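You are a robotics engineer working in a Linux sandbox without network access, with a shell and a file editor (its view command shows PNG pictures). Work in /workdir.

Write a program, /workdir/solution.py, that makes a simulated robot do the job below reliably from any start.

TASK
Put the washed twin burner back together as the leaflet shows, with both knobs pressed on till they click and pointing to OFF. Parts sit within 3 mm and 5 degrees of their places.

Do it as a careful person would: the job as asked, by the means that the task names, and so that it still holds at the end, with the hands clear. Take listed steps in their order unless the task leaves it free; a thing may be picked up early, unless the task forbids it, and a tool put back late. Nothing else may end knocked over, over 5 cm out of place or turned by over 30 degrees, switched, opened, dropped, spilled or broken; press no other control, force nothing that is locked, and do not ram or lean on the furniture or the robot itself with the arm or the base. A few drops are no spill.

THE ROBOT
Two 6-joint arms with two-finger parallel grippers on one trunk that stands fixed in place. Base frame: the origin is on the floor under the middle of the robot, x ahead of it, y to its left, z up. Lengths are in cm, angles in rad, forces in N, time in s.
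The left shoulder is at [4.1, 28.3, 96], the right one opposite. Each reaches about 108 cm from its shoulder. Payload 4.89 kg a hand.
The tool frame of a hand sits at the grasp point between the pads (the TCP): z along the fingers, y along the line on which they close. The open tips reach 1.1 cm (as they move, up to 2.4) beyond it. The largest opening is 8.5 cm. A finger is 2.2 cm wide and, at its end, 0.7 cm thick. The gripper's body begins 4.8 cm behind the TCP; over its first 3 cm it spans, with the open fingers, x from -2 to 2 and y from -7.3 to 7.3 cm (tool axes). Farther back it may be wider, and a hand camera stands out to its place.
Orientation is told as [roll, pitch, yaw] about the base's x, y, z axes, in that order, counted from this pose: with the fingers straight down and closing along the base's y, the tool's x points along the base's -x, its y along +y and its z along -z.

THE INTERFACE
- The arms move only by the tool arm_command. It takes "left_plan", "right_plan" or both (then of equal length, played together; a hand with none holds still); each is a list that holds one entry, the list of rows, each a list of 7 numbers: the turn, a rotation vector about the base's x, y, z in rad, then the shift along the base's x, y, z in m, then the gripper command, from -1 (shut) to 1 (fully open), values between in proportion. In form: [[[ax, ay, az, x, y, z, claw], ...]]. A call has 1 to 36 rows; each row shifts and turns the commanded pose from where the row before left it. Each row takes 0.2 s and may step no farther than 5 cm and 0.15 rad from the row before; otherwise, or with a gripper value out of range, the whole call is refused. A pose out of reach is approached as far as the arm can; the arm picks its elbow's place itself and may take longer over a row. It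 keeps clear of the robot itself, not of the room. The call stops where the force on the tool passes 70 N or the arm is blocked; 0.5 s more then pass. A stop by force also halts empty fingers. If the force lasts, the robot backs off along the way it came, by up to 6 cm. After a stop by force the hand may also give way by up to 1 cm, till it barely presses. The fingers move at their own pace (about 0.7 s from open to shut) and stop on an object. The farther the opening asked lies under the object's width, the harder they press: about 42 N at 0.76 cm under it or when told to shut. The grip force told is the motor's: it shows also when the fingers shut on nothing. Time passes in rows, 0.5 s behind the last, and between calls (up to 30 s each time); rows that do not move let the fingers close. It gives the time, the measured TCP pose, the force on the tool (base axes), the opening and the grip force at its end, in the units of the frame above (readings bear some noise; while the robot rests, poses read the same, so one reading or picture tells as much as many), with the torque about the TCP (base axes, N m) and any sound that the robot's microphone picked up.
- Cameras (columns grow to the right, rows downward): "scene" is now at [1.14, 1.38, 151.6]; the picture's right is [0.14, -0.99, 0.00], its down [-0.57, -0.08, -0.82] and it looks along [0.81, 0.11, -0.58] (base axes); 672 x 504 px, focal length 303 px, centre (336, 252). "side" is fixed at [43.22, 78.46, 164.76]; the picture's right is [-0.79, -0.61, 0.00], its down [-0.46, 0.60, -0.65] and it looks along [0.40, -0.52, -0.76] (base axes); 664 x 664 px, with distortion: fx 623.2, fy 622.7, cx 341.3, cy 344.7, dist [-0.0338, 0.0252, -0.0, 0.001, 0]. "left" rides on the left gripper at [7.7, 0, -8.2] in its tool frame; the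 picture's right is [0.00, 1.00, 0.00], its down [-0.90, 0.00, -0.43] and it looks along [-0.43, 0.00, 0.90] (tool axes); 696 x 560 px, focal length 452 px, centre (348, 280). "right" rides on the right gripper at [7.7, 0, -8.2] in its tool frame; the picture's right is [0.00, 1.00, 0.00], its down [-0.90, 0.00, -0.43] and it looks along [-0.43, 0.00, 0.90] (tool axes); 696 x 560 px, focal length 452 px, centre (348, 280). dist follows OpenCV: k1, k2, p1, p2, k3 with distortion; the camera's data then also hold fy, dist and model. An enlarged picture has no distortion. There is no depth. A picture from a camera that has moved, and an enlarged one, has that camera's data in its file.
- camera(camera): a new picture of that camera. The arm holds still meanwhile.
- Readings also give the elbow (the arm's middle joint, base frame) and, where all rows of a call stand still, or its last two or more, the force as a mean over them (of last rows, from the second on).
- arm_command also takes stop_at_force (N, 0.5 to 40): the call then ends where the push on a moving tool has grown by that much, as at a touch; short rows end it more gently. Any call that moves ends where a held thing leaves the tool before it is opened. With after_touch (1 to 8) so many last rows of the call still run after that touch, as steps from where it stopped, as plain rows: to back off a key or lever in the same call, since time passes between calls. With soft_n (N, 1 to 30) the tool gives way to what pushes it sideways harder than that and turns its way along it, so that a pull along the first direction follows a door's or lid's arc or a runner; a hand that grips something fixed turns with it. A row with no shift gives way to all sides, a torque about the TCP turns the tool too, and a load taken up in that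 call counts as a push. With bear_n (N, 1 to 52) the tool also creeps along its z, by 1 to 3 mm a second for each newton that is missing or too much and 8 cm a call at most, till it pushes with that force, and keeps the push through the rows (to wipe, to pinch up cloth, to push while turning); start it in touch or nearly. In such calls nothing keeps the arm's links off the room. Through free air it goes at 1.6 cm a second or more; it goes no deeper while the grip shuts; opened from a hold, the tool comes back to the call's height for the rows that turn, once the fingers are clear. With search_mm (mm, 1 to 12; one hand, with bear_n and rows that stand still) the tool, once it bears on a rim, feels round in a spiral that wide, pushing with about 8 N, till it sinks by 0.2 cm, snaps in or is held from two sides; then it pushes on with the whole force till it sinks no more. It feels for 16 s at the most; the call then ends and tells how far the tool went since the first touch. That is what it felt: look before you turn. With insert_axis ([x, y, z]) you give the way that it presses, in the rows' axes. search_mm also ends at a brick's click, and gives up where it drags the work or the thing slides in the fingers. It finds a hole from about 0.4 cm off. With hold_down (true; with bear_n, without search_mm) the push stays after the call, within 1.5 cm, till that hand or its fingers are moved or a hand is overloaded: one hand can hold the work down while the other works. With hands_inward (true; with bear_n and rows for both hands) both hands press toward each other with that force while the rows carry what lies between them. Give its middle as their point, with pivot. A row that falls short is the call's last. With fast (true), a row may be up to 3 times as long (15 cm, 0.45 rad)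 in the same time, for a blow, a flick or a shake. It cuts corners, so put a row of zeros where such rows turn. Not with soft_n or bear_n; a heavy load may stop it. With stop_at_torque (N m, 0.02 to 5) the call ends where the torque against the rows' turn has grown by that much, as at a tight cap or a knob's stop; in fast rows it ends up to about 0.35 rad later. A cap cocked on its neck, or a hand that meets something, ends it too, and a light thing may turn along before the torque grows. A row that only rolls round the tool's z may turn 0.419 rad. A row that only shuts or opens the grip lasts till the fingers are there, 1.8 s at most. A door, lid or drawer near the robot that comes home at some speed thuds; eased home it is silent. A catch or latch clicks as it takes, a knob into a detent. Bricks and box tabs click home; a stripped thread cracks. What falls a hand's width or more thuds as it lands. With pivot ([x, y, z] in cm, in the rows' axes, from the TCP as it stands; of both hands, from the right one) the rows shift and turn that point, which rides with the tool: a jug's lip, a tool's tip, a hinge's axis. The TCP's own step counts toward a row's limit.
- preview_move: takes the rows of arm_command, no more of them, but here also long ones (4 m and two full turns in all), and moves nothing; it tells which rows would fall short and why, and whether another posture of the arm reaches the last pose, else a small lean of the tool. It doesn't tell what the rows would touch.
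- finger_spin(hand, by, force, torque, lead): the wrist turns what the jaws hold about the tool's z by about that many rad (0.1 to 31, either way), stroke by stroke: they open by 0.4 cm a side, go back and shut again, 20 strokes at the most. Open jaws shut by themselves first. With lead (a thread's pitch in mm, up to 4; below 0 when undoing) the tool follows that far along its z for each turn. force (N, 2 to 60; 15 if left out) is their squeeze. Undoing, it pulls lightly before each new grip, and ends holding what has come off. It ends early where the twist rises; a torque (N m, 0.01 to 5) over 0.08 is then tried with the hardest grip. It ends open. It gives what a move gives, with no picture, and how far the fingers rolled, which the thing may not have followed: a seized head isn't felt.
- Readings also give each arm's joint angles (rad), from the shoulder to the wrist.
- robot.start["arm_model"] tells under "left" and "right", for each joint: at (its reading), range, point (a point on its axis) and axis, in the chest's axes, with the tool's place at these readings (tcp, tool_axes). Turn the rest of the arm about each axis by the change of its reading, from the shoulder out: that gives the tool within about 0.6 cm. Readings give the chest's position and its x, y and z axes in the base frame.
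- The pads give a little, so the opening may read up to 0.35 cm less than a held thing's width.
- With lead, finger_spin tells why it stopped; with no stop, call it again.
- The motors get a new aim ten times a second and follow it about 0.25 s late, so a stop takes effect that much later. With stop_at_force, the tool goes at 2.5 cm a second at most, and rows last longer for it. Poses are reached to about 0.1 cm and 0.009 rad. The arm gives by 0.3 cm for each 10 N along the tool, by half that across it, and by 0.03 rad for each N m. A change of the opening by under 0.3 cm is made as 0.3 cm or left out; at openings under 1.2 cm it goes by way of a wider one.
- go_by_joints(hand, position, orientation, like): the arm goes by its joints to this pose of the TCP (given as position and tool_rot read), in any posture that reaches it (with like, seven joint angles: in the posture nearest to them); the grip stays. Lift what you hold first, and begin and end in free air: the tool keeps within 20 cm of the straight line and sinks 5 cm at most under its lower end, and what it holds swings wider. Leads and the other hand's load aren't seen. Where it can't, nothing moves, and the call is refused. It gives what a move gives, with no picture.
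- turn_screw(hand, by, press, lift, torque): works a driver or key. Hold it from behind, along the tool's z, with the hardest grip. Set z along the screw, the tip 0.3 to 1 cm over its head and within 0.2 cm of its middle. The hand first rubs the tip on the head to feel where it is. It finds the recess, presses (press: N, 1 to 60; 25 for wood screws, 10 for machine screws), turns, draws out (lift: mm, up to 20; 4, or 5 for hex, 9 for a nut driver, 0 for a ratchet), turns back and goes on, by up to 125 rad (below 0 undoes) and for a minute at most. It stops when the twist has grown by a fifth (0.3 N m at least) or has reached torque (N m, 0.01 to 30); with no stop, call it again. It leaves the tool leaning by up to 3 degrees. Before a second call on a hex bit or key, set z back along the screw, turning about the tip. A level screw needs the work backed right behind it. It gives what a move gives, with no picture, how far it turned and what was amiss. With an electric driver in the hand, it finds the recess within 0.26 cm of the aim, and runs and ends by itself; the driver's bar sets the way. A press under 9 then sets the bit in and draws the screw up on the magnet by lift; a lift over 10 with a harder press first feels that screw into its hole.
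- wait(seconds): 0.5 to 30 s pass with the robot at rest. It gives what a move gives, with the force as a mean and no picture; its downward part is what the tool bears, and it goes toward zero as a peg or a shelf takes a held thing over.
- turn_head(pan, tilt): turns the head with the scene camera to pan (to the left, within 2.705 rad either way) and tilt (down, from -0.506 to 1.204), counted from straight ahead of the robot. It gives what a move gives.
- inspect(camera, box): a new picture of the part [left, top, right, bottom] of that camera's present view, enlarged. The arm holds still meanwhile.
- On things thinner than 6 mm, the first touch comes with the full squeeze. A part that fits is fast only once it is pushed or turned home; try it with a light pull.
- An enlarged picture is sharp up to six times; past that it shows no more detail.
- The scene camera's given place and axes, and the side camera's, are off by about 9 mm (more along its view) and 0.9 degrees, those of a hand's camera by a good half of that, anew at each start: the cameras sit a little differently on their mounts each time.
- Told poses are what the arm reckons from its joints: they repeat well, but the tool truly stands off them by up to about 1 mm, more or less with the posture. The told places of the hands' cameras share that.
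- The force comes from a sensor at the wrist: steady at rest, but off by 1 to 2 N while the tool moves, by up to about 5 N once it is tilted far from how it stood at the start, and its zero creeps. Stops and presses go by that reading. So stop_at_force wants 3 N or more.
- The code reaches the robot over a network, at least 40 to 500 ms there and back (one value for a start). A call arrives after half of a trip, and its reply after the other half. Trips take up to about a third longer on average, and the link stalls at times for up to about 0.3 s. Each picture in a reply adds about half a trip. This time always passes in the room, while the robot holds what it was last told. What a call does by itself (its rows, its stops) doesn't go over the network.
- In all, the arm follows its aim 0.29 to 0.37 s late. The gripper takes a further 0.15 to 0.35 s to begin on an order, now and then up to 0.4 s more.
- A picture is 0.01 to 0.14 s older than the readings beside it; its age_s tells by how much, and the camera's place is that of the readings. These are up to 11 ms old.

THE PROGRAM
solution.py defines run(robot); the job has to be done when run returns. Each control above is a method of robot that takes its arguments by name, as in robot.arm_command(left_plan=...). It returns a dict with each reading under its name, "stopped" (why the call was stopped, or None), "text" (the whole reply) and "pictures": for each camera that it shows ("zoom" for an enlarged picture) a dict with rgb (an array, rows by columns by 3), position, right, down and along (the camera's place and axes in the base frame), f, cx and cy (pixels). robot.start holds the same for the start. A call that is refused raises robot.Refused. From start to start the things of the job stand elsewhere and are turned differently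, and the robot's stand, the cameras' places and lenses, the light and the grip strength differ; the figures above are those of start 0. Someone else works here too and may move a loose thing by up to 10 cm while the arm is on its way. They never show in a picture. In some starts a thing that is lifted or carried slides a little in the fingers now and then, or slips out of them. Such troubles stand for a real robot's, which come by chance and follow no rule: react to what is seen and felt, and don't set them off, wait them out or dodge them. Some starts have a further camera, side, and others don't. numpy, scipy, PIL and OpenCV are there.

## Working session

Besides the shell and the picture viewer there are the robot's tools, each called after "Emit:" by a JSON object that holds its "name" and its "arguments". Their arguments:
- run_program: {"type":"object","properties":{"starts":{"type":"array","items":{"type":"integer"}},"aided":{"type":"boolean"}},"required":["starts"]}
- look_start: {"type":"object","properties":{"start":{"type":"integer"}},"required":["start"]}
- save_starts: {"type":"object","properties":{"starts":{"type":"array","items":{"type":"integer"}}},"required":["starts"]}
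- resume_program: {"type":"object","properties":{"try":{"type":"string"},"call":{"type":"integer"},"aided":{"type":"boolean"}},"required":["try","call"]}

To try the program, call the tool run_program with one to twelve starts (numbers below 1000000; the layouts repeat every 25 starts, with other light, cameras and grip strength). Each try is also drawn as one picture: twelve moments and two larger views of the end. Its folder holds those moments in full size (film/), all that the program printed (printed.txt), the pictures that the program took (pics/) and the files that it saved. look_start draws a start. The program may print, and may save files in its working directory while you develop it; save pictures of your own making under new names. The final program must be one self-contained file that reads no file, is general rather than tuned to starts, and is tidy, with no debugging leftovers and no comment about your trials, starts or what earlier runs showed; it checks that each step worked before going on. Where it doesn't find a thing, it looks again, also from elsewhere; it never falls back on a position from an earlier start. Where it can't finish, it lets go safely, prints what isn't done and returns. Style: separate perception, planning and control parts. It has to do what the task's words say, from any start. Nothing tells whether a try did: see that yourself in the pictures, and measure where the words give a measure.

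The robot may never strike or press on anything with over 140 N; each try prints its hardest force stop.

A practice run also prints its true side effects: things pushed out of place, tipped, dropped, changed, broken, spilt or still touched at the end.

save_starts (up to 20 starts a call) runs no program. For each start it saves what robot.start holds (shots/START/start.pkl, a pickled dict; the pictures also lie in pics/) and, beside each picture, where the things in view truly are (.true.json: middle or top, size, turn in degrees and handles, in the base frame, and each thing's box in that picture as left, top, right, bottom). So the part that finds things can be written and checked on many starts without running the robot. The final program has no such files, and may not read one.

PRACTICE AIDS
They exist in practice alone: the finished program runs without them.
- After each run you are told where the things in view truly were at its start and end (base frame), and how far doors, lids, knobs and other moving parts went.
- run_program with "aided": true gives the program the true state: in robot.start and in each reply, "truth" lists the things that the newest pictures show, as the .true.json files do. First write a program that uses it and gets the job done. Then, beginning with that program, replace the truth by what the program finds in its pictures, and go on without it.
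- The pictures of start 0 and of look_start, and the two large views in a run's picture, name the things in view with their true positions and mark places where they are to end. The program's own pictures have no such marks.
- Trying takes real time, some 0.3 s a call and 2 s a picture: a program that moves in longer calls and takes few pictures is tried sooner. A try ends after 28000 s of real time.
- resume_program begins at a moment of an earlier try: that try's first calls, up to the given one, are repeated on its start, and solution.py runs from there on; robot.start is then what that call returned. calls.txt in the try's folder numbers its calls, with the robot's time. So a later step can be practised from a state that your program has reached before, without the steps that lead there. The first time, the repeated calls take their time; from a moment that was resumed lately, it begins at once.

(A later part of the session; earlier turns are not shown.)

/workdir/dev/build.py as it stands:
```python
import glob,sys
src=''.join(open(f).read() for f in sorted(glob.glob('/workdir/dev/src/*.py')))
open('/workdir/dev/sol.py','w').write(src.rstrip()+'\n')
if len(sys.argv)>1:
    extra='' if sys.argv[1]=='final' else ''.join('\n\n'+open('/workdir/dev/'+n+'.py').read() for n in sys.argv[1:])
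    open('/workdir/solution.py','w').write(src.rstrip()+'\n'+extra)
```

```bash
cd /workdir/dev && python3 build.py final && wc /workdir/solution.py && sed -n 1,400p /workdir/solution.py
```

```text
 1883 11039 93821 /workdir/solution.py
"""Reassembles a twin gas burner with a two-armed robot.

The file has five sections: geometry, the shapes of the parts, perception, planning and control.
Lengths are in cm, angles in rad and forces in N.
"""
import contextlib
import copy
import dataclasses
import functools
import itertools
import math
import re
from dataclasses import dataclass

import cv2
import numpy as np
from scipy.spatial.transform import Rotation

# ======================================================================================================
# Geometry
# ======================================================================================================

UP = np.array([0.0, 0.0, 1.0])
FINGERS_DOWN = np.diag([-1.0, 1.0, -1.0])


def rotation(vector):
    return Rotation.from_rotvec(vector).as_matrix()


def rotation_vector(matrix):
    return Rotation.from_matrix(matrix).as_rotvec()


def about_z(angle):
    c, s = math.cos(angle), math.sin(angle)
    return np.array([[c, -s, 0.0], [s, c, 0.0], [0.0, 0.0, 1.0]])


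def wrap(angle, period=2 * math.pi):
    return (angle + period / 2) % period - period / 2


def unit(vectors):
    return vectors / (np.linalg.norm(vectors, axis=-1, keepdims=True) + 1e-12)


def tool_axes(azimuth, tilt):
    """Fingers down, tilted so that the hand's camera rises, then turned about the vertical."""
    return about_z(azimuth) @ rotation([0.0, tilt, 0.0]) @ FINGERS_DOWN


def twist_and_swing(matrix):
    """Splits a rotation into a lean (a level rotation vector) followed by a turn about the vertical."""
    twist = math.atan2(matrix[1, 0] - matrix[0, 1], matrix[0, 0] + matrix[1, 1])
    return twist, rotation_vector(about_z(-twist) @ matrix)


class Pose:
    """A rigid frame: axes R (as columns) and origin p."""

    def __init__(self, R=np.eye(3), p=(0.0, 0.0, 0.0)):
        self.R, self.p = np.array(R, float), np.array(p, float)

    @classmethod
    def level(cls, x, y, z, yaw=0.0):
        return cls(about_z(yaw), (x, y, z))

    def __matmul__(self, other):
        return Pose(self.R @ other.R, self.R @ other.p + self.p)

    def inverse(self):
        return Pose(self.R.T, -self.R.T @ self.p)

    def apply(self, points):
        return np.asarray(points, float) @ self.R.T + self.p

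    def local(self, points):
        return (np.asarray(points, float) - self.p) @ self.R

    def shifted(self, shift):
        return Pose(self.R, self.p + shift)

    def raised(self, height):
        return self.shifted(height * UP)

    def turned(self, angle):
        return Pose(self.R @ about_z(angle), self.p)

    def nudged(self, step):
        """Moved by a shift and a rotation vector about its own origin, both in the outer axes."""
        return Pose(rotation(step[3:]) @ self.R, self.p + step[:3])

    def step_from(self, other):
        return np.concatenate([self.p - other.p, rotation_vector(self.R @ other.R.T)])

    @property
    def yaw(self):
        return twist_and_swing(self.R)[0]

    @property
    def lean(self):
        return math.acos(np.clip(self.R[2, 2], -1.0, 1.0))


def box_surface(low, high, spacing):
    """Points that cover the faces of an axis-aligned box."""
    low, high = np.minimum(low, high), np.maximum(low, high)
    axes = [np.linspace(a, b, int(math.ceil((b - a) / spacing)) + 1) for a, b in zip(low, high)]
    points = np.stack(np.meshgrid(*axes), -1).reshape(-1, 3)
    return points[(np.isclose(points, low) | np.isclose(points, high)).any(1)]


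def circle_points(radius, z, count, x=0.0, y=0.0):
    angles = (np.arange(count) + 0.5) * 2 * math.pi / count
    return np.stack([x + radius * np.cos(angles), y + radius * np.sin(angles), np.full(count, float(z))], 1)


# ======================================================================================================
# Shapes of the burner, its parts and the robot
# ======================================================================================================


@dataclass
class Tube:
    """An upright solid ring; a cylinder where the inner radius is zero."""
    inner: float
    outer: float
    bottom: float
    top: float
    x: float = 0.0
    y: float = 0.0

    def blocks(self, points, eye, slack):
        rays = eye - points
        rise = np.where(np.abs(rays[:, 2]) < 1e-6, 1e-6, rays[:, 2])
        a, b = (self.bottom + slack - points[:, 2]) / rise, (self.top - slack - points[:, 2]) / rise
        enter, leave = np.clip(np.minimum(a, b), 0, 1), np.clip(np.maximum(a, b), 0, 1)
        start, run = points[:, :2] - (self.x, self.y), rays[:, :2]
        nearest = np.clip(-(start * run).sum(1) / ((run * run).sum(1) + 1e-12), enter, leave)
        radii = [np.linalg.norm(start + t[:, None] * run, axis=1) for t in (nearest, enter, leave)]
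        in_wall = np.maximum(radii[1], radii[2]) > self.inner + slack if self.inner else True
        return (leave > enter) & (radii[0] < self.outer - slack) & in_wall

    def surface(self, spacing):
        radii = np.linspace(self.inner, self.outer, int(math.ceil((self.outer - self.inner) / spacing)) + 1)
        return np.vstack([circle_points(r, z, int(2 * math.pi * r / spacing) + 3, self.x, self.y)
                          for r in radii for z in (self.bottom, self.top)])


@dataclass
class Block:
    """A solid box, turned about the shape's axis."""
    low: tuple
    high: tuple
    yaw: float = 0.0

    def blocks(self, points, eye, slack):
        axes = about_z(self.yaw)
        start, rays = points @ axes, (eye - points) @ axes
        rays = np.where(np.abs(rays) < 1e-6, 1e-6, rays)
        a, b = (np.add(self.low, slack) - start) / rays, (np.subtract(self.high, slack) - start) / rays
        return np.minimum(np.maximum(a, b).min(1), 1) > np.maximum(np.minimum(a, b).max(1), 0)

    def surface(self, spacing):
        return box_surface(self.low, self.high, spacing) @ about_z(self.yaw).T


class Shape:
    """A rigid thing: solids that hide and collide, and edges that show in a picture.

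    The origin is at the bottom of its axis. It looks the same after a turn by 2 pi / symmetry (0: any turn).
    Its first solid is the widest. rims: (radius, z) of circular edges round the axis; dashed: such edges with gaps,
    used while its turn is not known; lines: polylines; rods: cylinders seen in outline.
    """

    def __init__(self, name, solids, rims=(), dashed=(), lines=(), rods=(), symmetry=1, colour=None, spacing=0.25):
        self.name, self.solids, self.rods, self.symmetry, self.colour = name, solids, rods, symmetry, colour
        self.waist = solids[0]
        self.keyed = symmetry in (1, 4)
        rims, dashed = ([self._along(loop(r, z, max(16, int(2 * math.pi * r / spacing))), math.inf) for r, z in circles]
                        for circles in (rims, dashed))
        self._round_edges = rims + dashed
        self._edges = rims + [self._along(np.asarray(line, float), spacing) for line in lines]
        self.skin = np.vstack([solid.surface(0.25) for solid in solids])
        self.hull = np.vstack([solid.surface(0.9) for solid in solids])
        self.radius = np.linalg.norm(self.skin[:, :2], axis=1).max()
        self.small = self.radius < 6.0

    @property
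    def middle(self):
        return np.array([0.0, 0.0, (self.waist.bottom + self.waist.top) / 2])

    @property
    def core(self):
        """Points inside the widest solid, which show the part's colour from any side."""
        return circle_points(max((self.waist.inner + self.waist.outer) / 2, self.waist.outer - 0.9), self.middle[2], 24)

    @staticmethod
    def _along(line, spacing):
        points, tangents = [], []
        for a, b in zip(line[:-1], line[1:]):
            count = max(1, round(np.linalg.norm(b - a) / spacing))
            points += [a + (b - a) * (i + 0.5) / count for i in range(count)]
            tangents += [unit(b - a)] * count
        return np.array(points), np.array(tangents)

    def turns(self):
        """Turns about its axis that make no difference to how it is held or seated."""
        return np.linspace(0, 2 * math.pi, self.symmetry if self.keyed else 72, endpoint=False)

    def hides(self, points, eye, slack=0.04):
        hidden = np.zeros(len(points), bool)
        for solid in self.solids:
            hidden |= solid.blocks(points, eye, slack)
        return hidden

    def outline(self, eye, rims_only=False):
        """The edge points, with their tangents, that show from the eye (all in the shape's frame)."""
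        pieces = list(self._round_edges if rims_only else self._edges)
        for rod in self.rods:
            dx, dy = eye[0] - rod.x, eye[1] - rod.y
            if math.hypot(dx, dy) > 0.12 * abs(eye[2]) + rod.outer:
                for side in (-1, 1):
                    angle = math.atan2(dy, dx) + side * math.acos(rod.outer / math.hypot(dx, dy))
                    x, y = rod.x + rod.outer * math.cos(angle), rod.y + rod.outer * math.sin(angle)
                    pieces.append(self._along(np.array([(x, y, rod.bottom), (x, y, rod.top)]), 0.25))
        points, tangents = (np.vstack(column) for column in zip(*pieces))
        shown = ~self.hides(points, eye)
        return points[shown], tangents[shown]


def loop(radius, z, count, x=0.0, y=0.0):
    """A closed polyline whose sides touch the circle at their middles."""
    corners = circle_points(radius / math.cos(math.pi / count), z, count, x, y)
    return np.vstack([corners, corners[:1]])


def rectangle(x0, x1, half_width, z, yaw=0.0):
    corners = [(x0, -half_width), (x1, -half_width), (x1, half_width), (x0, half_width), (x0, -half_width)]
    return np.array([(x, y, z) for x, y in corners]) @ about_z(yaw).T


TABLE_COLOUR, BLACK, GREY, BLUE, BRASS = range(5)
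BURNER_HEIGHT = 7.0
WELLS = {"large": (-11.2, 2.7), "small": (11.2, 2.7)}
WELL_RADIUS, WELL_DEPTH = 5.96, 3.0
SPINDLES = [(-4.5, -8.9), (4.5, -8.9)]
PIN_OFFSET = 3.7


def burner_shape():
    """Its frame lies on the top plate, x along the length, y to the rear."""
    floor = -WELL_DEPTH
    solids = [Block((-22, -12.5, -BURNER_HEIGHT), (22, 12.5, floor)),
              Block((-22, -12.5, floor), (22, -3.3, 0)), Block((-22, 8.7, floor), (22, 12.5, 0))]
    solids += [Block((x0, -3.3, floor), (x1, 8.7, 0)) for x0, x1 in ((-22, -17.2), (-5.2, 5.2), (17.2, 22))]
    lines, rods = [rectangle(-22, 22, 12.5, 0)], []
    for x, y in WELLS.values():
        well = loop(5.93, 0, 20) @ about_z(math.pi / 20).T + (x, y, 0)
        lines += [well, loop(1.8, -0.4, 28, x, y), loop(0.78, 0.85, 20, x, y), loop(0.99, 0.85, 20, x, y)]
        rods.append(Tube(0, 0.25, -0.2, 2.3, x, y + PIN_OFFSET))
        solids += [Tube(6.05, 8.5, floor, 0, x, y), Tube(0, 1.8, floor, -0.4, x, y), Tube(0, 1.15, -0.4, 0.75, x, y),
                   Tube(0, 0.25, floor, 2.4, x, y + PIN_OFFSET)]
    for x, y in SPINDLES:
        lines += [loop(0.9, 0.3, 28, x, y), loop(0.2, 1.58, 10, x, y)]
        rods.append(Tube(0, 0.3, 0.4, 1.45, x, y))
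        solids += [Tube(0, 0.9, 0, 0.3, x, y), Tube(0, 0.3, 0.3, 1.55, x, y)]
    return Shape("burner", solids, lines=lines, rods=rods, spacing=0.8)


def pan_shape():
    solids = [Tube(5.62, 7.4, 1.1, 1.35), Tube(7.19, 7.4, 1.1, 2.1), Tube(5.4, 5.7, 0.3, 1.1), Tube(4.67, 5.4, 0, 0.25)]
    return Shape("drip pan", solids, rims=[(7.4, 2.1), (7.19, 2.1), (7.4, 1.1), (4.67, 0.25), (4.67, 0), (5.62, 1.35)],
                 symmetry=0, colour=BLUE, spacing=0.5)


def head_shape(size, radius):
    """Its eye, which goes over the igniter pin, points along x."""
    boss = radius - 0.82
    solids = [Tube(1.27, radius, 0.95, 2.2), Tube(1.27, 1.8, 0, 0.95), Tube(1.27, boss - 0.04, 2.2, 2.8),
              Tube(0.415, 0.78, 1.0, 1.6, PIN_OFFSET), Block((radius - 0.1, -0.37, 1.0), (3.1, 0.37, 1.55))]
    rims = [(radius, 2.2), (radius, 0.95), (1.27, 2.8), (1.8, 0), (1.27, 0)]
    if boss > 1.7:
        rims.append((boss - 0.08, 2.8))
    eye = [loop(0.77, 1.58, 24, PIN_OFFSET), loop(0.415, 1.6, 16, PIN_OFFSET), loop(0.77, 1.0, 24, PIN_OFFSET)]
    return Shape(f"{size} burner head", solids, rims=rims, lines=eye, colour=GREY)


def ring_shape(size, radius, teeth):
    inner = radius - 0.72
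    tops = [rectangle(inner, radius - 0.02, 0.14, 1.3, 2 * math.pi * k / teeth) for k in range(teeth)]
    return Shape(f"{size} flame ring", [Tube(inner, radius, 0, 1.3)], rims=[(radius, 0), (inner, 0)],
                 dashed=[(radius - 0.02, 1.3), (inner, 1.3)], lines=tops, symmetry=teeth, colour=BRASS, spacing=0.35)


def cap_shape(size, radius):
    solids = [Tube(0, radius, 0.6, 1.37), Tube(0, radius - 0.85, 0, 0.6)]
    return Shape(f"{size} burner cap", solids, rims=[(radius - 0.02, 1.37), (radius, 0.6), (radius - 0.85, 0)],
                 symmetry=0, colour=BLACK)


def stand_shape():
    solids, lines = [Tube(7.6, 8.3, 0, 0.9)], []
    for yaw in np.arange(4) * math.pi / 2:
        solids += [Block((4.0, -0.3, 3.8), (8.35, 0.3, 4.8), yaw), Block((7.5, -0.3, 0.9), (8.3, 0.3, 3.8), yaw)]
        lines.append(rectangle(4.0, 8.33, 0.29, 4.78, yaw))
    return Shape("pan stand", solids, rims=[(8.3, 0.9), (8.3, 0), (7.6, 0.9), (7.6, 0)], lines=lines, symmetry=4,
                 colour=BLACK, spacing=0.5)


def knob_shape():
    """Its white mark points along x. The edges of its bar are rounded."""
    solids = [Tube(0, 1.8, 0, 1.3), Block((-1.8, -0.49, 1.3), (1.8, 0.49, 2.5)),
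              Block((-1.6, -0.3, 2.5), (1.6, 0.3, 2.75))]
    corners = [(1.55, 0.24, 2.5), (-1.55, 0.24, 2.5), (-1.55, -0.24, 2.5), (1.55, -0.24, 2.5)]
    bar = [corner + about_z((k + i / 2) * math.pi / 2) @ (0.25, 0, 0)
           for k, corner in enumerate(corners) for i in range(3)]
    mark = rectangle(0.4, 1.6, 0.17, 2.8)
    return Shape("knob", solids, rims=[(1.8, 1.3), (1.8, 0), (0.33, 0)], lines=[mark, bar + bar[:1]], colour=BLACK,
                 spacing=0.12)


BURNER, PAN, STAND, KNOB = burner_shape(), pan_shape(), stand_shape(), knob_shape()
RADII = {"large": 2.9, "small": 2.2}
HEADS = {size: head_shape(size, radius) for size, radius in RADII.items()}
RINGS = {size: ring_shape(size, RADII[size], teeth) for size, teeth in (("large", 30), ("small", 24))}
CAPS = {size: cap_shape(size, radius) for size, radius in RADII.items()}


@dataclass(eq=False)
class Thing:
    """A shape at a pose."""
    shape: Shape
    pose: Pose

    @property
    def middle(self):
        return self.pose.apply(self.shape.middle)


@dataclass(eq=False)
class Seat:
    """Where a part belongs (in the burner's frame), and the seat of the part that centres it."""
    shape: Shape
    place: Pose
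    guide: "Seat" = None
    part: Thing = None
    attempts: int = 0
    clicked: bool = False

    def holds(self, part, burner, slack=1.0):
        """Whether the part sits here, with the burner at this pose; the slack widens the limits."""
        offset = (burner @ self.place).inverse() @ part.pose
        turn = wrap(offset.yaw, 2 * math.pi / self.shape.symmetry) if self.shape.keyed else 0.0
        errors = np.linalg.norm(offset.p[:2]) / 0.25, abs(offset.p[2]) / 0.28, offset.lean / 0.06, abs(turn) / 0.065
        return part.shape is self.shape and max(errors) < slack


def leaflet_steps():
    """The pairs of seats, in the leaflet's order. The heads' eyes and the knobs' marks (OFF) point to the rear."""
    rear = math.pi / 2
    pans = {s: Seat(PAN, Pose.level(*WELLS[s], -1.17)) for s in WELLS}
    heads = {s: Seat(HEADS[s], Pose.level(*WELLS[s], -0.4, rear)) for s in WELLS}
    rings = {s: Seat(RINGS[s], Pose.level(*WELLS[s], 1.8), heads[s]) for s in WELLS}
    caps = {s: Seat(CAPS[s], Pose.level(*WELLS[s], 2.5), rings[s]) for s in WELLS}
    stands = {s: Seat(STAND, Pose.level(*WELLS[s], 0.0, math.pi / 4), pans[s]) for s in WELLS}
    knobs = [Seat(KNOB, Pose.level(x, y, 0.3, rear)) for x, y in SPINDLES]
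    return [list(step.values()) for step in (pans, heads, rings, caps, stands)] + [knobs]


SIDES = {"left": 1, "right": -1}
FULL_GAP = 8.53
FINGER_HALF_WIDTH = 1.1
CAMERA_PLACE, CAMERA_AXIS = np.array([7.7, 0.0, -8.2]), np.array([-0.43, 0.0, 0.903])


def arm_base(hand):
    return np.array([6.0, 42.0 * SIDES[hand], 96.0])


def tip_depth(gap):
    """How far the fingertips reach beyond the TCP; they swing forward as they close."""
    return math.sqrt(5.75 ** 2 - (3.7 - (FULL_GAP - gap) / 2) ** 2) - 3.3


def finger_boxes(gap, side):
    """Pad, finger, link and knuckle on one side, as pairs of opposite corners in the tool frame."""
    y, tip = gap / 2, tip_depth(gap)
    return [((-FINGER_HALF_WIDTH, side * y, tip - 3.8), (FINGER_HALF_WIDTH, side * (y + 0.7), tip)),
            ((-0.75, side * (y + 0.7), tip - 4.2), (0.75, side * (y + 1.35), tip - 0.65)),
            ((-2.0, side * (y + 0.4), tip - 6.0), (2.0, side * (y + 1.6), tip - 3.7)),
            ((-1.4, side * (y + 0.7), tip - 6.5), (1.4, side * (y + 3.15), tip - 4.3))]


def body_boxes(gap):
    """Palm, couplers, motor, connector, camera and wrist."""
    half = max(6.2, gap / 2 + 3.15)
    return [((-2.0, -4.2, -9.5), (2.0, 4.2, -4.8)), ((-1.4, -half, -9.7), (1.4, half, -4.8)),
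            ((-3.75, -3.75, -16.0), (3.75, 3.75, -9.5)),
```

```bash
cd /workdir && sed -n 400,900p solution.py
```

```text
            ((-3.75, -3.75, -16.0), (3.75, 3.75, -9.5)),
            ((-5.5, -1.5, -12.3), (-3.3, 1.5, -8.0)), ((6.3, -1.7, -11.5), (9.8, 1.7, -7.8)),
            ((-6.0, -6.0, -20.0), (6.0, 6.0, -16.0))]


# ======================================================================================================
# Perception: pictures, model fitting, camera calibration and the search for things
# ======================================================================================================


class Grid:
    """A level raster over the space in front of the robot."""

    def __init__(self, low, high, pitch):
        self.low, self.pitch = np.array(low, float), pitch
        self.xy = np.stack(np.meshgrid(*(np.arange(a, b, pitch) for a, b in zip(low, high)), indexing="ij"), -1)
        self.shape = self.xy.shape[:2]

    def at_height(self, z):
        return np.dstack([self.xy, np.full(self.shape, z)])

    def cells(self, points):
        index = np.rint((points[..., :2] - self.low) / self.pitch).astype(int)
        return np.clip(index[..., 0], 0, self.shape[0] - 1), np.clip(index[..., 1], 0, self.shape[1] - 1)

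    def within(self, place, distance):
        return np.linalg.norm(self.xy - place[:2], axis=2) < distance

    def disc(self, radius, inner=-1.0):
        half = int(math.ceil(radius / self.pitch))
        distance = np.hypot(*np.mgrid[-half:half + 1, -half:half + 1]) * self.pitch
        return ((distance <= radius + self.pitch / 4) & (distance > inner)).astype(np.uint8)

    def peaks(self, values, count, apart):
        """The places of the highest finite values that lie this far apart."""
        values, found = values.copy(), []
        while len(found) < count and np.isfinite(values.max()):
            found.append(self.xy[np.unravel_index(values.argmax(), self.shape)])
            values[self.within(found[-1], apart)] = -np.inf
        return found


TABLE_GRID = Grid((35, -85), (140, 100), 0.25)
USUAL_TABLE_HEIGHT = 75.0


class World:
    """What is known of the scene, and the tool poses at which a step has failed."""

    def __init__(self):
        self.table = USUAL_TABLE_HEIGHT
        self.burner = None
        self.parts = []
        self.tabletop = np.zeros(TABLE_GRID.shape, bool)
        self.clutter = np.zeros(TABLE_GRID.shape)
        self.failures = []

    @property
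    def workspace(self):
        """The part of the table that the hands can get to."""
        left, right = (TABLE_GRID.within(arm_base(hand), 112.0) for hand in SIDES)
        return self.tabletop & (left | right)

    def things(self, *without):
        return [thing for thing in [self.burner] + self.parts if thing not in without]

    def heights(self, *without):
        """The height of the known things, and of the table between them, over each cell."""
        heights = np.full(TABLE_GRID.shape, self.table, np.float32)
        for thing in self.things(*without):
            points = thing.pose.apply(thing.shape.skin)
            np.maximum.at(heights, TABLE_GRID.cells(points), points[:, 2].astype(np.float32))
        return cv2.morphologyEx(heights, cv2.MORPH_CLOSE, TABLE_GRID.disc(0.25))


def clearance(points, heights):
    """How far the lowest of the points is above the height map."""
    return (points[..., 2] - heights[TABLE_GRID.cells(points)]).min(-1)


def nearby(things, place, distance):
    return [thing for thing in things if np.linalg.norm(thing.pose.p - place) < thing.shape.radius + distance]


def told_pose(picture):
    u, _, vt = np.linalg.svd(np.stack([picture["right"], picture["down"], picture["along"]], 1))
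    return Pose(u @ vt, picture["position"])


class Camera:
    """A hand's camera: the correction of its told pose, and how it renders colours."""

    def __init__(self):
        self.correction = Pose()
        self.steel = self.tabletop = None


class View:
    """One picture of a hand's camera, with the tool's pose and opening as read at that time."""

    def __init__(self, picture, camera, tool, gap):
        self.camera, self.told, self.tool, self.gap = camera, told_pose(picture), tool, gap
        self.focal, self.centre = picture["f"], np.array([picture["cx"], picture["cy"]]) - 0.5
        self.image = cv2.GaussianBlur(np.asarray(picture["rgb"], np.float32), (0, 0), 0.7)
        self.free = self._free_pixels()
        gx, gy = (cv2.Sobel(self.image, cv2.CV_32F, *order, scale=0.125) for order in ((1, 0), (0, 1)))
        energy = (gx * gx + gy * gy).sum(2)
        self.noise = max(0.8, math.sqrt(np.median(energy[self.free])))
        directions = np.dstack([(gx * gx - gy * gy).sum(2), 2 * (gx * gy).sum(2)])
        crest = np.maximum(np.sqrt(energy) - cv2.GaussianBlur(np.sqrt(energy), (0, 0), 2.0), 0.0) ** 2
        sharpness = self.free * crest / (crest + self.noise ** 2)
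        self._edge_fields = {0: directions * (sharpness / (energy + 1e-6))[..., None]}

    @property
    def pose(self):
        return self.told @ self.camera.correction

    def project(self, points):
        local = self.pose.local(points)
        return local[..., :2] / np.maximum(local[..., 2:], 1.0) * self.focal + self.centre

    def scale_at(self, point):
        """Pixels per cm."""
        return self.focal / max(5.0, self.pose.local(point)[2])

    def _free_pixels(self):
        """Where the picture shows neither the fingers nor its own border."""
        taken = np.ones(self.image.shape[:2], np.uint8)
        taken[1:-1, 1:-1] = 0
        for side in (-1, 1):
            boxes = [self.project(self.tool.apply(box_surface(*box, 99))) for box in finger_boxes(self.gap, side)]
            for group in (boxes[:2], boxes[2:]):
                cv2.fillConvexPoly(taken, cv2.convexHull(np.rint(np.vstack(group)).astype(np.int32)), 1)
        return cv2.dilate(taken, np.ones((9, 9), np.uint8)) == 0

    def sample(self, layer, pixels):
        """The layer's values at these pixels; beyond the picture, those of its border."""
        index = np.rint(pixels).astype(int)
        return layer[np.clip(index[..., 1], 0, layer.shape[0] - 1), np.clip(index[..., 0], 0, layer.shape[1] - 1)]

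    def shows(self, points, hiders):
        """Which of the points lie in the picture with nothing known in front of them."""
        shown = self.sample(self.free, self.project(points))
        for other in hiders:
            local, eye = other.pose.local(points[shown]), other.pose.local(self.pose.p)
            hidden = np.linalg.norm(np.cross(unit(eye - local), local), axis=1) < other.shape.radius + 3.0
            hidden[hidden] = other.shape.hides(local[hidden], eye, -0.03)
            shown[shown] = ~hidden
        return shown

    def tints(self):
        """For each pixel the logarithms of red over green, of blue over green and of green."""
        red, green, blue = cv2.split(np.log(cv2.GaussianBlur(self.image, (0, 0), 0.9) + 4.0))
        return np.dstack([red - green, blue - green, green])

    def colours(self):
        """The class of colour of each pixel."""
        tints, green = self.tints(), (self.camera.tabletop - self.camera.steel)[:2]
        hue, light = tints[..., :2] - self.camera.steel[:2], tints[..., 2] - self.camera.tabletop[2]
        tests = {BRASS: (hue[..., 1] < -0.25) & (hue[..., 0] > 0.0), BLUE: hue[..., 1] - hue[..., 0] > 0.13,
                 TABLE_COLOUR: (hue @ green > 0.5 * green @ green) & (light > -1.0), BLACK: light < -0.6}
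        return np.select(list(tests.values()), list(tests), GREY).astype(np.uint8)

    def edge_field(self, blur):
        """The directions of sharp edges as doubled-angle vectors of about unit length, spread over this many pixels."""
        level = max(0, round(2 * math.log2(max(blur, 1.0))))
        if level not in self._edge_fields:
            sigma = 2 ** (level / 2)
            spread = cv2.GaussianBlur(self._edge_fields[0], (0, 0), sigma)
            self._edge_fields[level] = spread * math.hypot(1, sigma / 1.1)
        return self._edge_fields[level]

    def outline(self, shape, pose, hiders=(), rims_only=False):
        """The shape's edge points that show here (in its own frame), their pixels and their normals."""
        points, tangents = shape.outline(pose.local(self.pose.p), rims_only)
        placed = pose.apply(points)
        pixels, shown = self.project(placed), self.shows(placed, nearby(hiders, pose.p, shape.radius + 12.0))
        along = unit(self.project(pose.apply(points + 0.01 * tangents)) - pixels)
        return points[shown], pixels[shown], (along[:, ::-1] * (-1, 1))[shown]

    def edges_across(self, pixels, normals, reach):
        """Along each normal, the offset and the strength (in units of noise) of the likeliest edge."""
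        steps = np.arange(-reach - 1.5, reach + 1.51, 0.5)
        lines = pixels[:, None] + steps[:, None] * normals[:, None]
        profile = sum(cv2.remap(self.image, (lines + k * normals[:, None, ::-1] * (-1, 1)).astype(np.float32), None,
                                cv2.INTER_CUBIC) for k in (-1, 0, 1)) / 3
        slope = np.linalg.norm(profile[:, 2:] - profile[:, :-2], axis=2) / self.noise
        before, at, after = slope[:, :-2], slope[:, 1:-1], slope[:, 2:]
        peak = (at >= after) & (at > before) & self.sample(self.free, lines[:, 2:-2])
        merit = peak * np.sqrt(at) * np.exp(-0.5 * (steps[2:-2] / (0.6 * reach)) ** 2)
        best = (np.arange(len(pixels)), merit.argmax(1))
        a, b, c = before[best], at[best], after[best]
        return steps[2:-2][best[1]] + 0.25 * (a - c) / np.minimum(a - 2 * b + c, -1e-6), b * (merit[best] > 0)


class Match:
    """The edges of a picture that lie near a shape's outline."""

    def __init__(self, view, shape, pose, reach, hiders=(), rims_only=False):
        self.view = view
        self.points, pixels, self.normals = view.outline(shape, pose, hiders, rims_only)
        reach = max(2.0, reach * view.scale_at(pose.p))
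        offsets, strength = view.edges_across(pixels, self.normals, reach) if len(pixels) else np.zeros((2, 0))
        self.found = pixels + offsets[:, None] * self.normals
        self.weights = np.clip((strength - 2.0) / 8.0, 0, 1)
        self.softness = max(0.6, reach / 4)
        self.hits = int(((np.abs(offsets) < 1.0 + 0.02 * view.scale_at(pose.p)) & (strength > 2.5)).sum())

    def equations(self, pose):
        """Weighted residuals, and their derivatives by the shape's pose and by the camera's correction."""
        camera = self.view.pose
        placed = pose.apply(self.points)
        local = camera.local(placed)
        errors = ((self.view.project(placed) - self.found) * self.normals).sum(1)
        slant = (self.normals * local[:, :2]).sum(1) / local[:, 2]
        pull = np.column_stack([self.normals, -slant]) * (self.view.focal / local[:, 2:])
        outer = pull @ camera.R.T
        by_pose = np.hstack([outer, np.cross(placed - pose.p, outer)])
        by_camera = -np.hstack([pull, np.cross(local, pull)])
        root = np.sqrt(self.weights / (1 + (errors / self.softness) ** 2)) / 2.0
        return errors * root, by_pose * root[:, None], by_camera * root[:, None]


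@dataclass
class Fit:
    """A fitted pose, the share of the outline that lies on edges, and the number of outline points in view."""
    pose: Pose
    support: float
    seen: int


def best_fit(fits):
    return max(fits, key=lambda found: found.support, default=Fit(Pose(), 0.0, 0))


def leeway(shift, turn, axes=np.eye(3)):
    """The weight of a pose's prior, from the spreads expected along and about these axes."""
    frame = np.kron(np.eye(2), axes)
    return frame @ np.diag(np.concatenate([shift, turn]) ** -2.0) @ frame.T


def upright(height=0.05, yaw=0.2):
    return leeway((1.0, 1.0, height), (0.001, 0.001, yaw))


LOOSE = leeway((1.0, 1.0, 0.4), (0.12, 0.12, 0.12))
RESTING = leeway((0.5, 0.5, 0.2), (0.04, 0.04, 0.1))


def adjust(matches, pose, guess, prior, camera):
    """The pose that brings the outline onto the matched edges; given a camera, corrects that as well."""
    camera_prior = leeway((0.4, 0.4, 0.6), (0.012, 0.012, 0.012)) if camera else np.eye(6)
    weight = np.block([[prior, np.zeros((6, 6))], [np.zeros((6, 6)), camera_prior]])
    for _ in range(4):
        errors, by_pose, by_camera = (np.concatenate(c) for c in zip(*(m.equations(pose) for m in matches)))
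        slopes = np.hstack([by_pose, by_camera * (camera is not None)])
        drift = np.concatenate([pose.step_from(guess), (camera.correction if camera else Pose()).step_from(Pose())])
        step = -np.linalg.solve(slopes.T @ slopes + weight, slopes.T @ errors + weight @ drift)
        pose = pose.nudged(step[:6])
        if camera:
            camera.correction = camera.correction @ Pose().nudged(step[6:])
    return pose


def fit(shape, guess, views, prior, hiders=(), reaches=(0.3, 0.15, 0.07), rims_only=False, camera=None):
    """Moves the shape until its outline lies on the pictures' edges, which it looks for within ever less reach."""
    pose = guess
    for reach in reaches:
        matches = [Match(view, shape, pose, reach, hiders, rims_only) for view in views]
        pose = adjust(matches, pose, guess, prior, camera)
    matches = [Match(view, shape, pose, 0.07, hiders, rims_only) for view in views]
    seen = sum(len(m.points) for m in matches)
    return Fit(pose, sum(m.hits for m in matches) / max(seen, 1), seen)


def doubled(directions):
    """Unit vectors at twice the angles of these, so that opposite directions come out alike."""
    x, y = directions[..., 0], directions[..., 1]
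    return np.stack([x ** 2 - y ** 2, 2 * x * y], -1)


def edge_scores(shape, pose, shifts, views, blur, hiders=(), rims_only=False):
    """How well the outline lies on edges of its own direction at each shift of the pose, from 0 to about 1."""
    total, count = np.zeros(len(shifts)), 0
    for view in views:
        points, _, normals = view.outline(shape, pose, hiders, rims_only)
        field = view.edge_field(blur * view.scale_at(pose.p))
        pixels = view.project(pose.apply(points) + shifts[:, None])
        total += (view.sample(field, pixels) * doubled(normals)).sum((1, 2))
        count += len(points)
    return total / max(count, 20)


def level_shifts(extent, step):
    steps = np.arange(-round(extent / step), round(extent / step) + 1) * step
    shifts = np.array([(x, y, 0.0) for x in steps for y in steps])
    return shifts[np.linalg.norm(shifts, axis=1) <= extent + step / 2]


def best_turn(shape, pose, views, hiders, any_turn=False):
    """The pose, turned about the part's own axis to where its whole outline fits best."""
    if not shape.symmetry:
        return pose
    span, near = math.pi / shape.symmetry if any_turn or not shape.keyed else 0.3, level_shifts(0.25, 0.08)
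    angles = np.linspace(-span, span, 2 * int(math.ceil(span * shape.radius / 0.15)) + 1)
    scores = np.array([edge_scores(shape, pose.turned(angle), near, views, 0.05, hiders) for angle in angles])
    turn, shift = np.unravel_index(scores.argmax(), scores.shape)
    return pose.turned(angles[turn]).shifted(near[shift])


def rough_scores(shape, pose, shifts, views, blur, hiders=()):
    """How well the rims and the colour of a part agree with the pictures at each shift of the pose."""
    share, count = colour_share(pose.apply(shape.core) + shifts[:, None], shape.colour, views, [])
    coloured = (share * count).sum(1) / np.maximum(count.sum(1), 8)
    return (0.15 + edge_scores(shape, pose, shifts, views, blur, hiders, rims_only=True)) * (0.2 + 0.8 * coloured ** 2)


def locate(shape, guess, views, extent, hiders=(), any_turn=False):
    """Finds a part that lies as guessed, within this distance of the guess."""
    prior = upright() if abs(guess.R[2, 2]) > 0.9999 else leeway((1.0, 1.0, 0.15), (0.05, 0.05, 0.1))
    shifts = level_shifts(extent, 0.12)
    pose = guess.shifted(shifts[rough_scores(shape, guess, shifts, views, 0.08, hiders).argmax()])
    return fit(shape, best_turn(shape, pose, views, hiders, any_turn), views, prior, hiders, reaches=(0.2, 0.1, 0.07))


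def examine(shape, guess, views, hiders, prior=LOOSE):
    """A free fit from close by, whose support is lessened where the part's colour is missing."""
    found = fit(shape, guess, views, prior, hiders, (0.2, 0.1, 0.07))
    share, count = colour_share(found.pose.apply(shape.core), shape.colour, views, hiders)
    coloured = (share * count).sum() / max(count.sum(), 8)
    return Fit(found.pose, found.support * min(1.0, found.seen / 60, 0.2 + 1.1 * coloured), found.seen)


def in_sight(part, views, hiders):
    """Whether enough of the part shows to tell if it is there."""
    return np.mean([view.shows(part.pose.apply(part.shape.core), hiders) for view in views]) > 0.55


def find_burner(views, table):
    """Looks for two wells the right distance apart and fits the burner to the best such pair."""
    grid, spacing = Grid((55, -50), (125, 65), 0.6), math.dist(*WELLS.values())
    candidates = []
    for top in table + BURNER_HEIGHT + np.array([-3.0, 0.0, 3.0]):
        rim = circle_points(WELL_RADIUS, top, 36)
        scores = np.zeros(grid.shape)
        for view in views:
            pixels = view.project(grid.at_height(0.0)[:, :, None] + rim)
            along = unit(np.roll(pixels, 1, 2) - np.roll(pixels, -1, 2))
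            scores -= (view.sample(view.edge_field(3.0), pixels) * doubled(along)).sum(3).mean(2)
        for a, b in itertools.permutations(grid.peaks(scores, 8, 4.0), 2):
            if abs(math.dist(a, b) - spacing) < 2.5:
                pose = Pose.level(*(a + b) / 2, top, math.atan2(b[1] - a[1], b[0] - a[0]))
                pose = pose.shifted(pose.R @ (0.0, -WELLS["large"][1], 0.0))
                candidates.append((edge_scores(BURNER, pose, np.zeros((1, 3)), views, 0.5)[0], pose))
    return best_fit(fit(BURNER, pose, views, upright(3.0), reaches=(2.0, 1.2, 0.6, 0.4))
                    for _, pose in sorted(candidates, key=lambda c: -c[0])[:4])


def sight_burner(view, guess):
    """The burner as this view alone shows it, within a few cm of the guess."""
    shifts = np.vstack([level_shifts(6.0, 0.4) + z * UP for z in (-3.0, -1.5, 0.0, 1.5, 3.0)])
    pose = guess.shifted(shifts[edge_scores(BURNER, guess, shifts, [view], 0.35).argmax()])
    return fit(BURNER, pose, [view], leeway((3.0, 3.0, 3.0), (0.02, 0.02, 0.05)), reaches=(0.8, 0.5, 0.3, 0.15))


def calibrate(camera, views, burner):
    """Corrects the camera's mount until all its views agree on the burner."""
    camera.correction, pose = Pose(), burner
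    sightings = [sight_burner(view, burner) for view in views]
    matches = [Match(view, BURNER, found.pose, 0.1) for view, found in zip(views, sightings) if found.support > 0.6]
    if len(matches) < 3:
        return Fit(burner, 0.0, 0)
    for softness in (50.0, 10.0, 2.0):
        for match in matches:
            match.softness = softness
        pose = adjust(matches, pose, burner, upright(3.0), camera)
    return fit(BURNER, pose, views, upright(3.0), reaches=(0.3, 0.15, 0.08), camera=camera)


def learn_colours(camera, views, world):
    """Notes how the steel of the burner and the table round it look to this camera."""
    plate = world.burner.pose.apply([(x, y, 0.1) for x in range(-20, 21, 2) for y in (-11, -6, -5, 11)])
    table = world.burner.pose.apply([(x, y, -BURNER_HEIGHT) for x in range(-30, 31, 2) for y in range(-20, 17, 2)])
    camera.steel, camera.tabletop = (
        np.median(np.vstack([view.sample(view.tints(), view.project(points[view.shows(points, [world.burner])]))
                             for view in views]), 0) for points in (plate, table))


def colour_share(points, colour, views, hiders):
    """For each point, the share of the views showing it in which it has this colour, and how many those are."""
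    hits, count = np.zeros(points.shape[:-1], np.float32), np.zeros(points.shape[:-1], np.float32)
    for view in views:
        shown = view.shows(points, hiders)
        hits[shown] += view.sample(view.colours, view.project(points[shown])) == colour
        count += shown
    return hits / np.maximum(count, 1), count


def map_table(world, views):
    """Finds the table's extent, and how tall whatever else stands on it can be."""
    share, count = colour_share(TABLE_GRID.at_height(world.table), TABLE_COLOUR, views, world.things())
    bare = cv2.morphologyEx((share > 0.3).astype(np.uint8), cv2.MORPH_OPEN, TABLE_GRID.disc(2.0))
    extent = cv2.fillConvexPoly(np.zeros_like(bare), cv2.convexHull(cv2.findNonZero(bare)), 1)
    covered = cv2.morphologyEx(extent & (share <= 0.3) & (count > 0), cv2.MORPH_OPEN, TABLE_GRID.disc(0.75)) > 0
    world.tabletop, world.clutter = extent > 0, np.zeros(TABLE_GRID.shape)
    for height in np.arange(2.0, 31.0, 2.0):
        world.clutter[covered] = height
        points = TABLE_GRID.at_height(world.table + height)[covered]
        covered[covered] = colour_share(points, TABLE_COLOUR, views, [])[0] == 0


UPRIGHT, UPSIDE_DOWN = np.eye(3), rotation([math.pi, 0.0, 0.0])


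def leaning_attitudes(shape):
    leans = (7, 14, 22, 32, 45, 60, 75, 90, 110, 131, 150, 165) if shape.small else (4, 8, 13, 19, 26, 35, 45, 60, 75)
    return [about_z(azimuth) @ rotation([lean, 0.0, 0.0]) for lean in np.radians(leans)
            for azimuth in np.linspace(0, 2 * math.pi, int(8 + 12 * math.sin(lean)), endpoint=False)]


class Search:
    """The search for a part that lies anywhere and anyhow, on the table or on other things."""
    CERTAIN, CONVINCING, PLAUSIBLE = 0.7, 0.55, 0.35

    def __init__(self, shape, views, world, *without):
        self.shape, self.views, self.world, self.others = shape, views, world, world.things(*without)
        heights, disc = world.heights(*without), TABLE_GRID.disc(0.35)
        self.lowest, self.highest = cv2.erode(heights, disc), cv2.dilate(heights, disc)
        self.ground = cv2.morphologyEx(heights, cv2.MORPH_OPEN, TABLE_GRID.disc(1.0))

    def likely_places(self, region, count):
        """Where a spot of the part's size and colour, not owed to a known part, stands out from what is round it."""
        waist, share = self.shape.waist, np.zeros(TABLE_GRID.shape, np.float32)
        alike = [thing for thing in self.others if thing.shape.colour == self.shape.colour]
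        wider = cv2.dilate(region.astype(np.uint8), np.ones((1 + 8 * int(waist.outer + 2),) * 2, np.uint8)) > 0
        for thing in alike:
            wider[TABLE_GRID.cells(thing.pose.apply(thing.shape.skin))] = False
        points = np.dstack([TABLE_GRID.xy, self.ground + 0.8])[wider]
        share[wider] = colour_share(points, self.shape.colour, self.views, [self.world.burner] + alike)[0]
        body = TABLE_GRID.disc(waist.outer, waist.inner - 0.3)
        surround = TABLE_GRID.disc(waist.outer + 1.8, waist.outer + 0.6)
        inside, outside = (cv2.filter2D(share, -1, kernel / kernel.sum()) for kernel in (body, surround))
        merit = np.where(region & (inside - outside > 0.08), (inside - outside) * (1.0 - outside) ** 2, -np.inf)
        return TABLE_GRID.peaks(merit, count, waist.outer)

    def views_of(self, place, count=3):
        """The views that show most of the place, the nearer ones first."""
        centre = np.append(place[:2], self.ground[TABLE_GRID.cells(place)] + 1.0)
        points = centre + circle_points(self.shape.waist.outer, 0.0, 16)
        merits = [view.shows(points, [self.world.burner]).mean() ** 2 * view.scale_at(centre) for view in self.views]
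        return [self.views[i] for i in np.argsort(merits)[::-1][:count] if merits[i] > 0]

    def guesses(self, place, extent, attitudes):
        """For each attitude, the resting pose near the place in which the rims lie best on edges: (score, pose)."""
        shape, views = self.shape, self.views_of(place)
        step = 0.14 + 0.04 * shape.radius if len(attitudes) <= 2 else 0.2 + 0.07 * shape.radius
        for attitude in attitudes:
            pose, shifts = Pose(attitude, np.append(place, 0.0) - attitude @ shape.middle), level_shifts(extent, step)
            sunk = -clearance(pose.apply(shape.hull[::3]) + shifts[:, None], self.lowest)
            shifts[:, 2] = sunk
            for level in np.unique(np.rint((sunk - sunk.min()) / 4.0)):
                some = shifts[np.rint((sunk - sunk.min()) / 4.0) == level]
                base = some[np.linalg.norm(some[:, :2], axis=1).argmin()]
                scores = rough_scores(shape, pose.shifted(base), some - base, views, 0.5 * step, [self.world.burner])
                if not self.taken(pose.shifted(some[scores.argmax()])):
                    yield scores.max(), pose.shifted(some[scores.argmax()])

    def taken(self, pose):
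        """Whether the part's twin is known to lie here."""
        middle = pose.apply(self.shape.middle)
        return any(thing.shape is self.shape and math.dist(thing.middle[:2], middle[:2]) < 2.0 for thing in self.others)

    def refine(self, pose):
        """The pose fitted to the pictures, and its merit: the edges' support, less what speaks against it.

        A part has to rest on something, and a leaning one has to show from two sides.
        """
        shape, views, hiders = self.shape, self.views_of(pose.p, 4), self.others
        if not views:
            return Fit(pose, 0.0, 0)
        level = abs(pose.R[2, 2]) > 0.9999
        if level:
            pose = locate(shape, pose, views, 0.5, hiders, any_turn=True).pose
        else:
            pose = fit(shape, pose, views, LOOSE, hiders, (0.25 + 0.05 * shape.radius, 0.3, 0.15), rims_only=True).pose
            pose = best_turn(shape, pose, views, hiders, any_turn=True)
        found = examine(shape, pose, views, hiders, RESTING if level else LOOSE)
        hull = found.pose.apply(shape.hull)
        astray = max(0.0, -clearance(hull, self.lowest) - 0.25, clearance(hull, self.highest) - 0.25)
        merit = 0.0 if self.taken(found.pose) else found.support - 0.5 * min(astray, 0.6)
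        if not level and sum(view.shows(hull, []).mean() > 0.5 for view in views) < 2:
            merit *= 0.4
        return Fit(self.levelled(found.pose), merit, found.seen)

    def levelled(self, pose):
        """A pose that is all but level, made level and laid on what is right under it."""
        pole = math.copysign(1.0, pose.R[2, 2]) * UP
        if pose.R[:, 2] @ pole < math.cos(0.06 if self.shape.small else 0.025):
            return pose
        twist = twist_and_swing(pose.R if pole[2] > 0 else pose.R @ UPSIDE_DOWN)[0]
```

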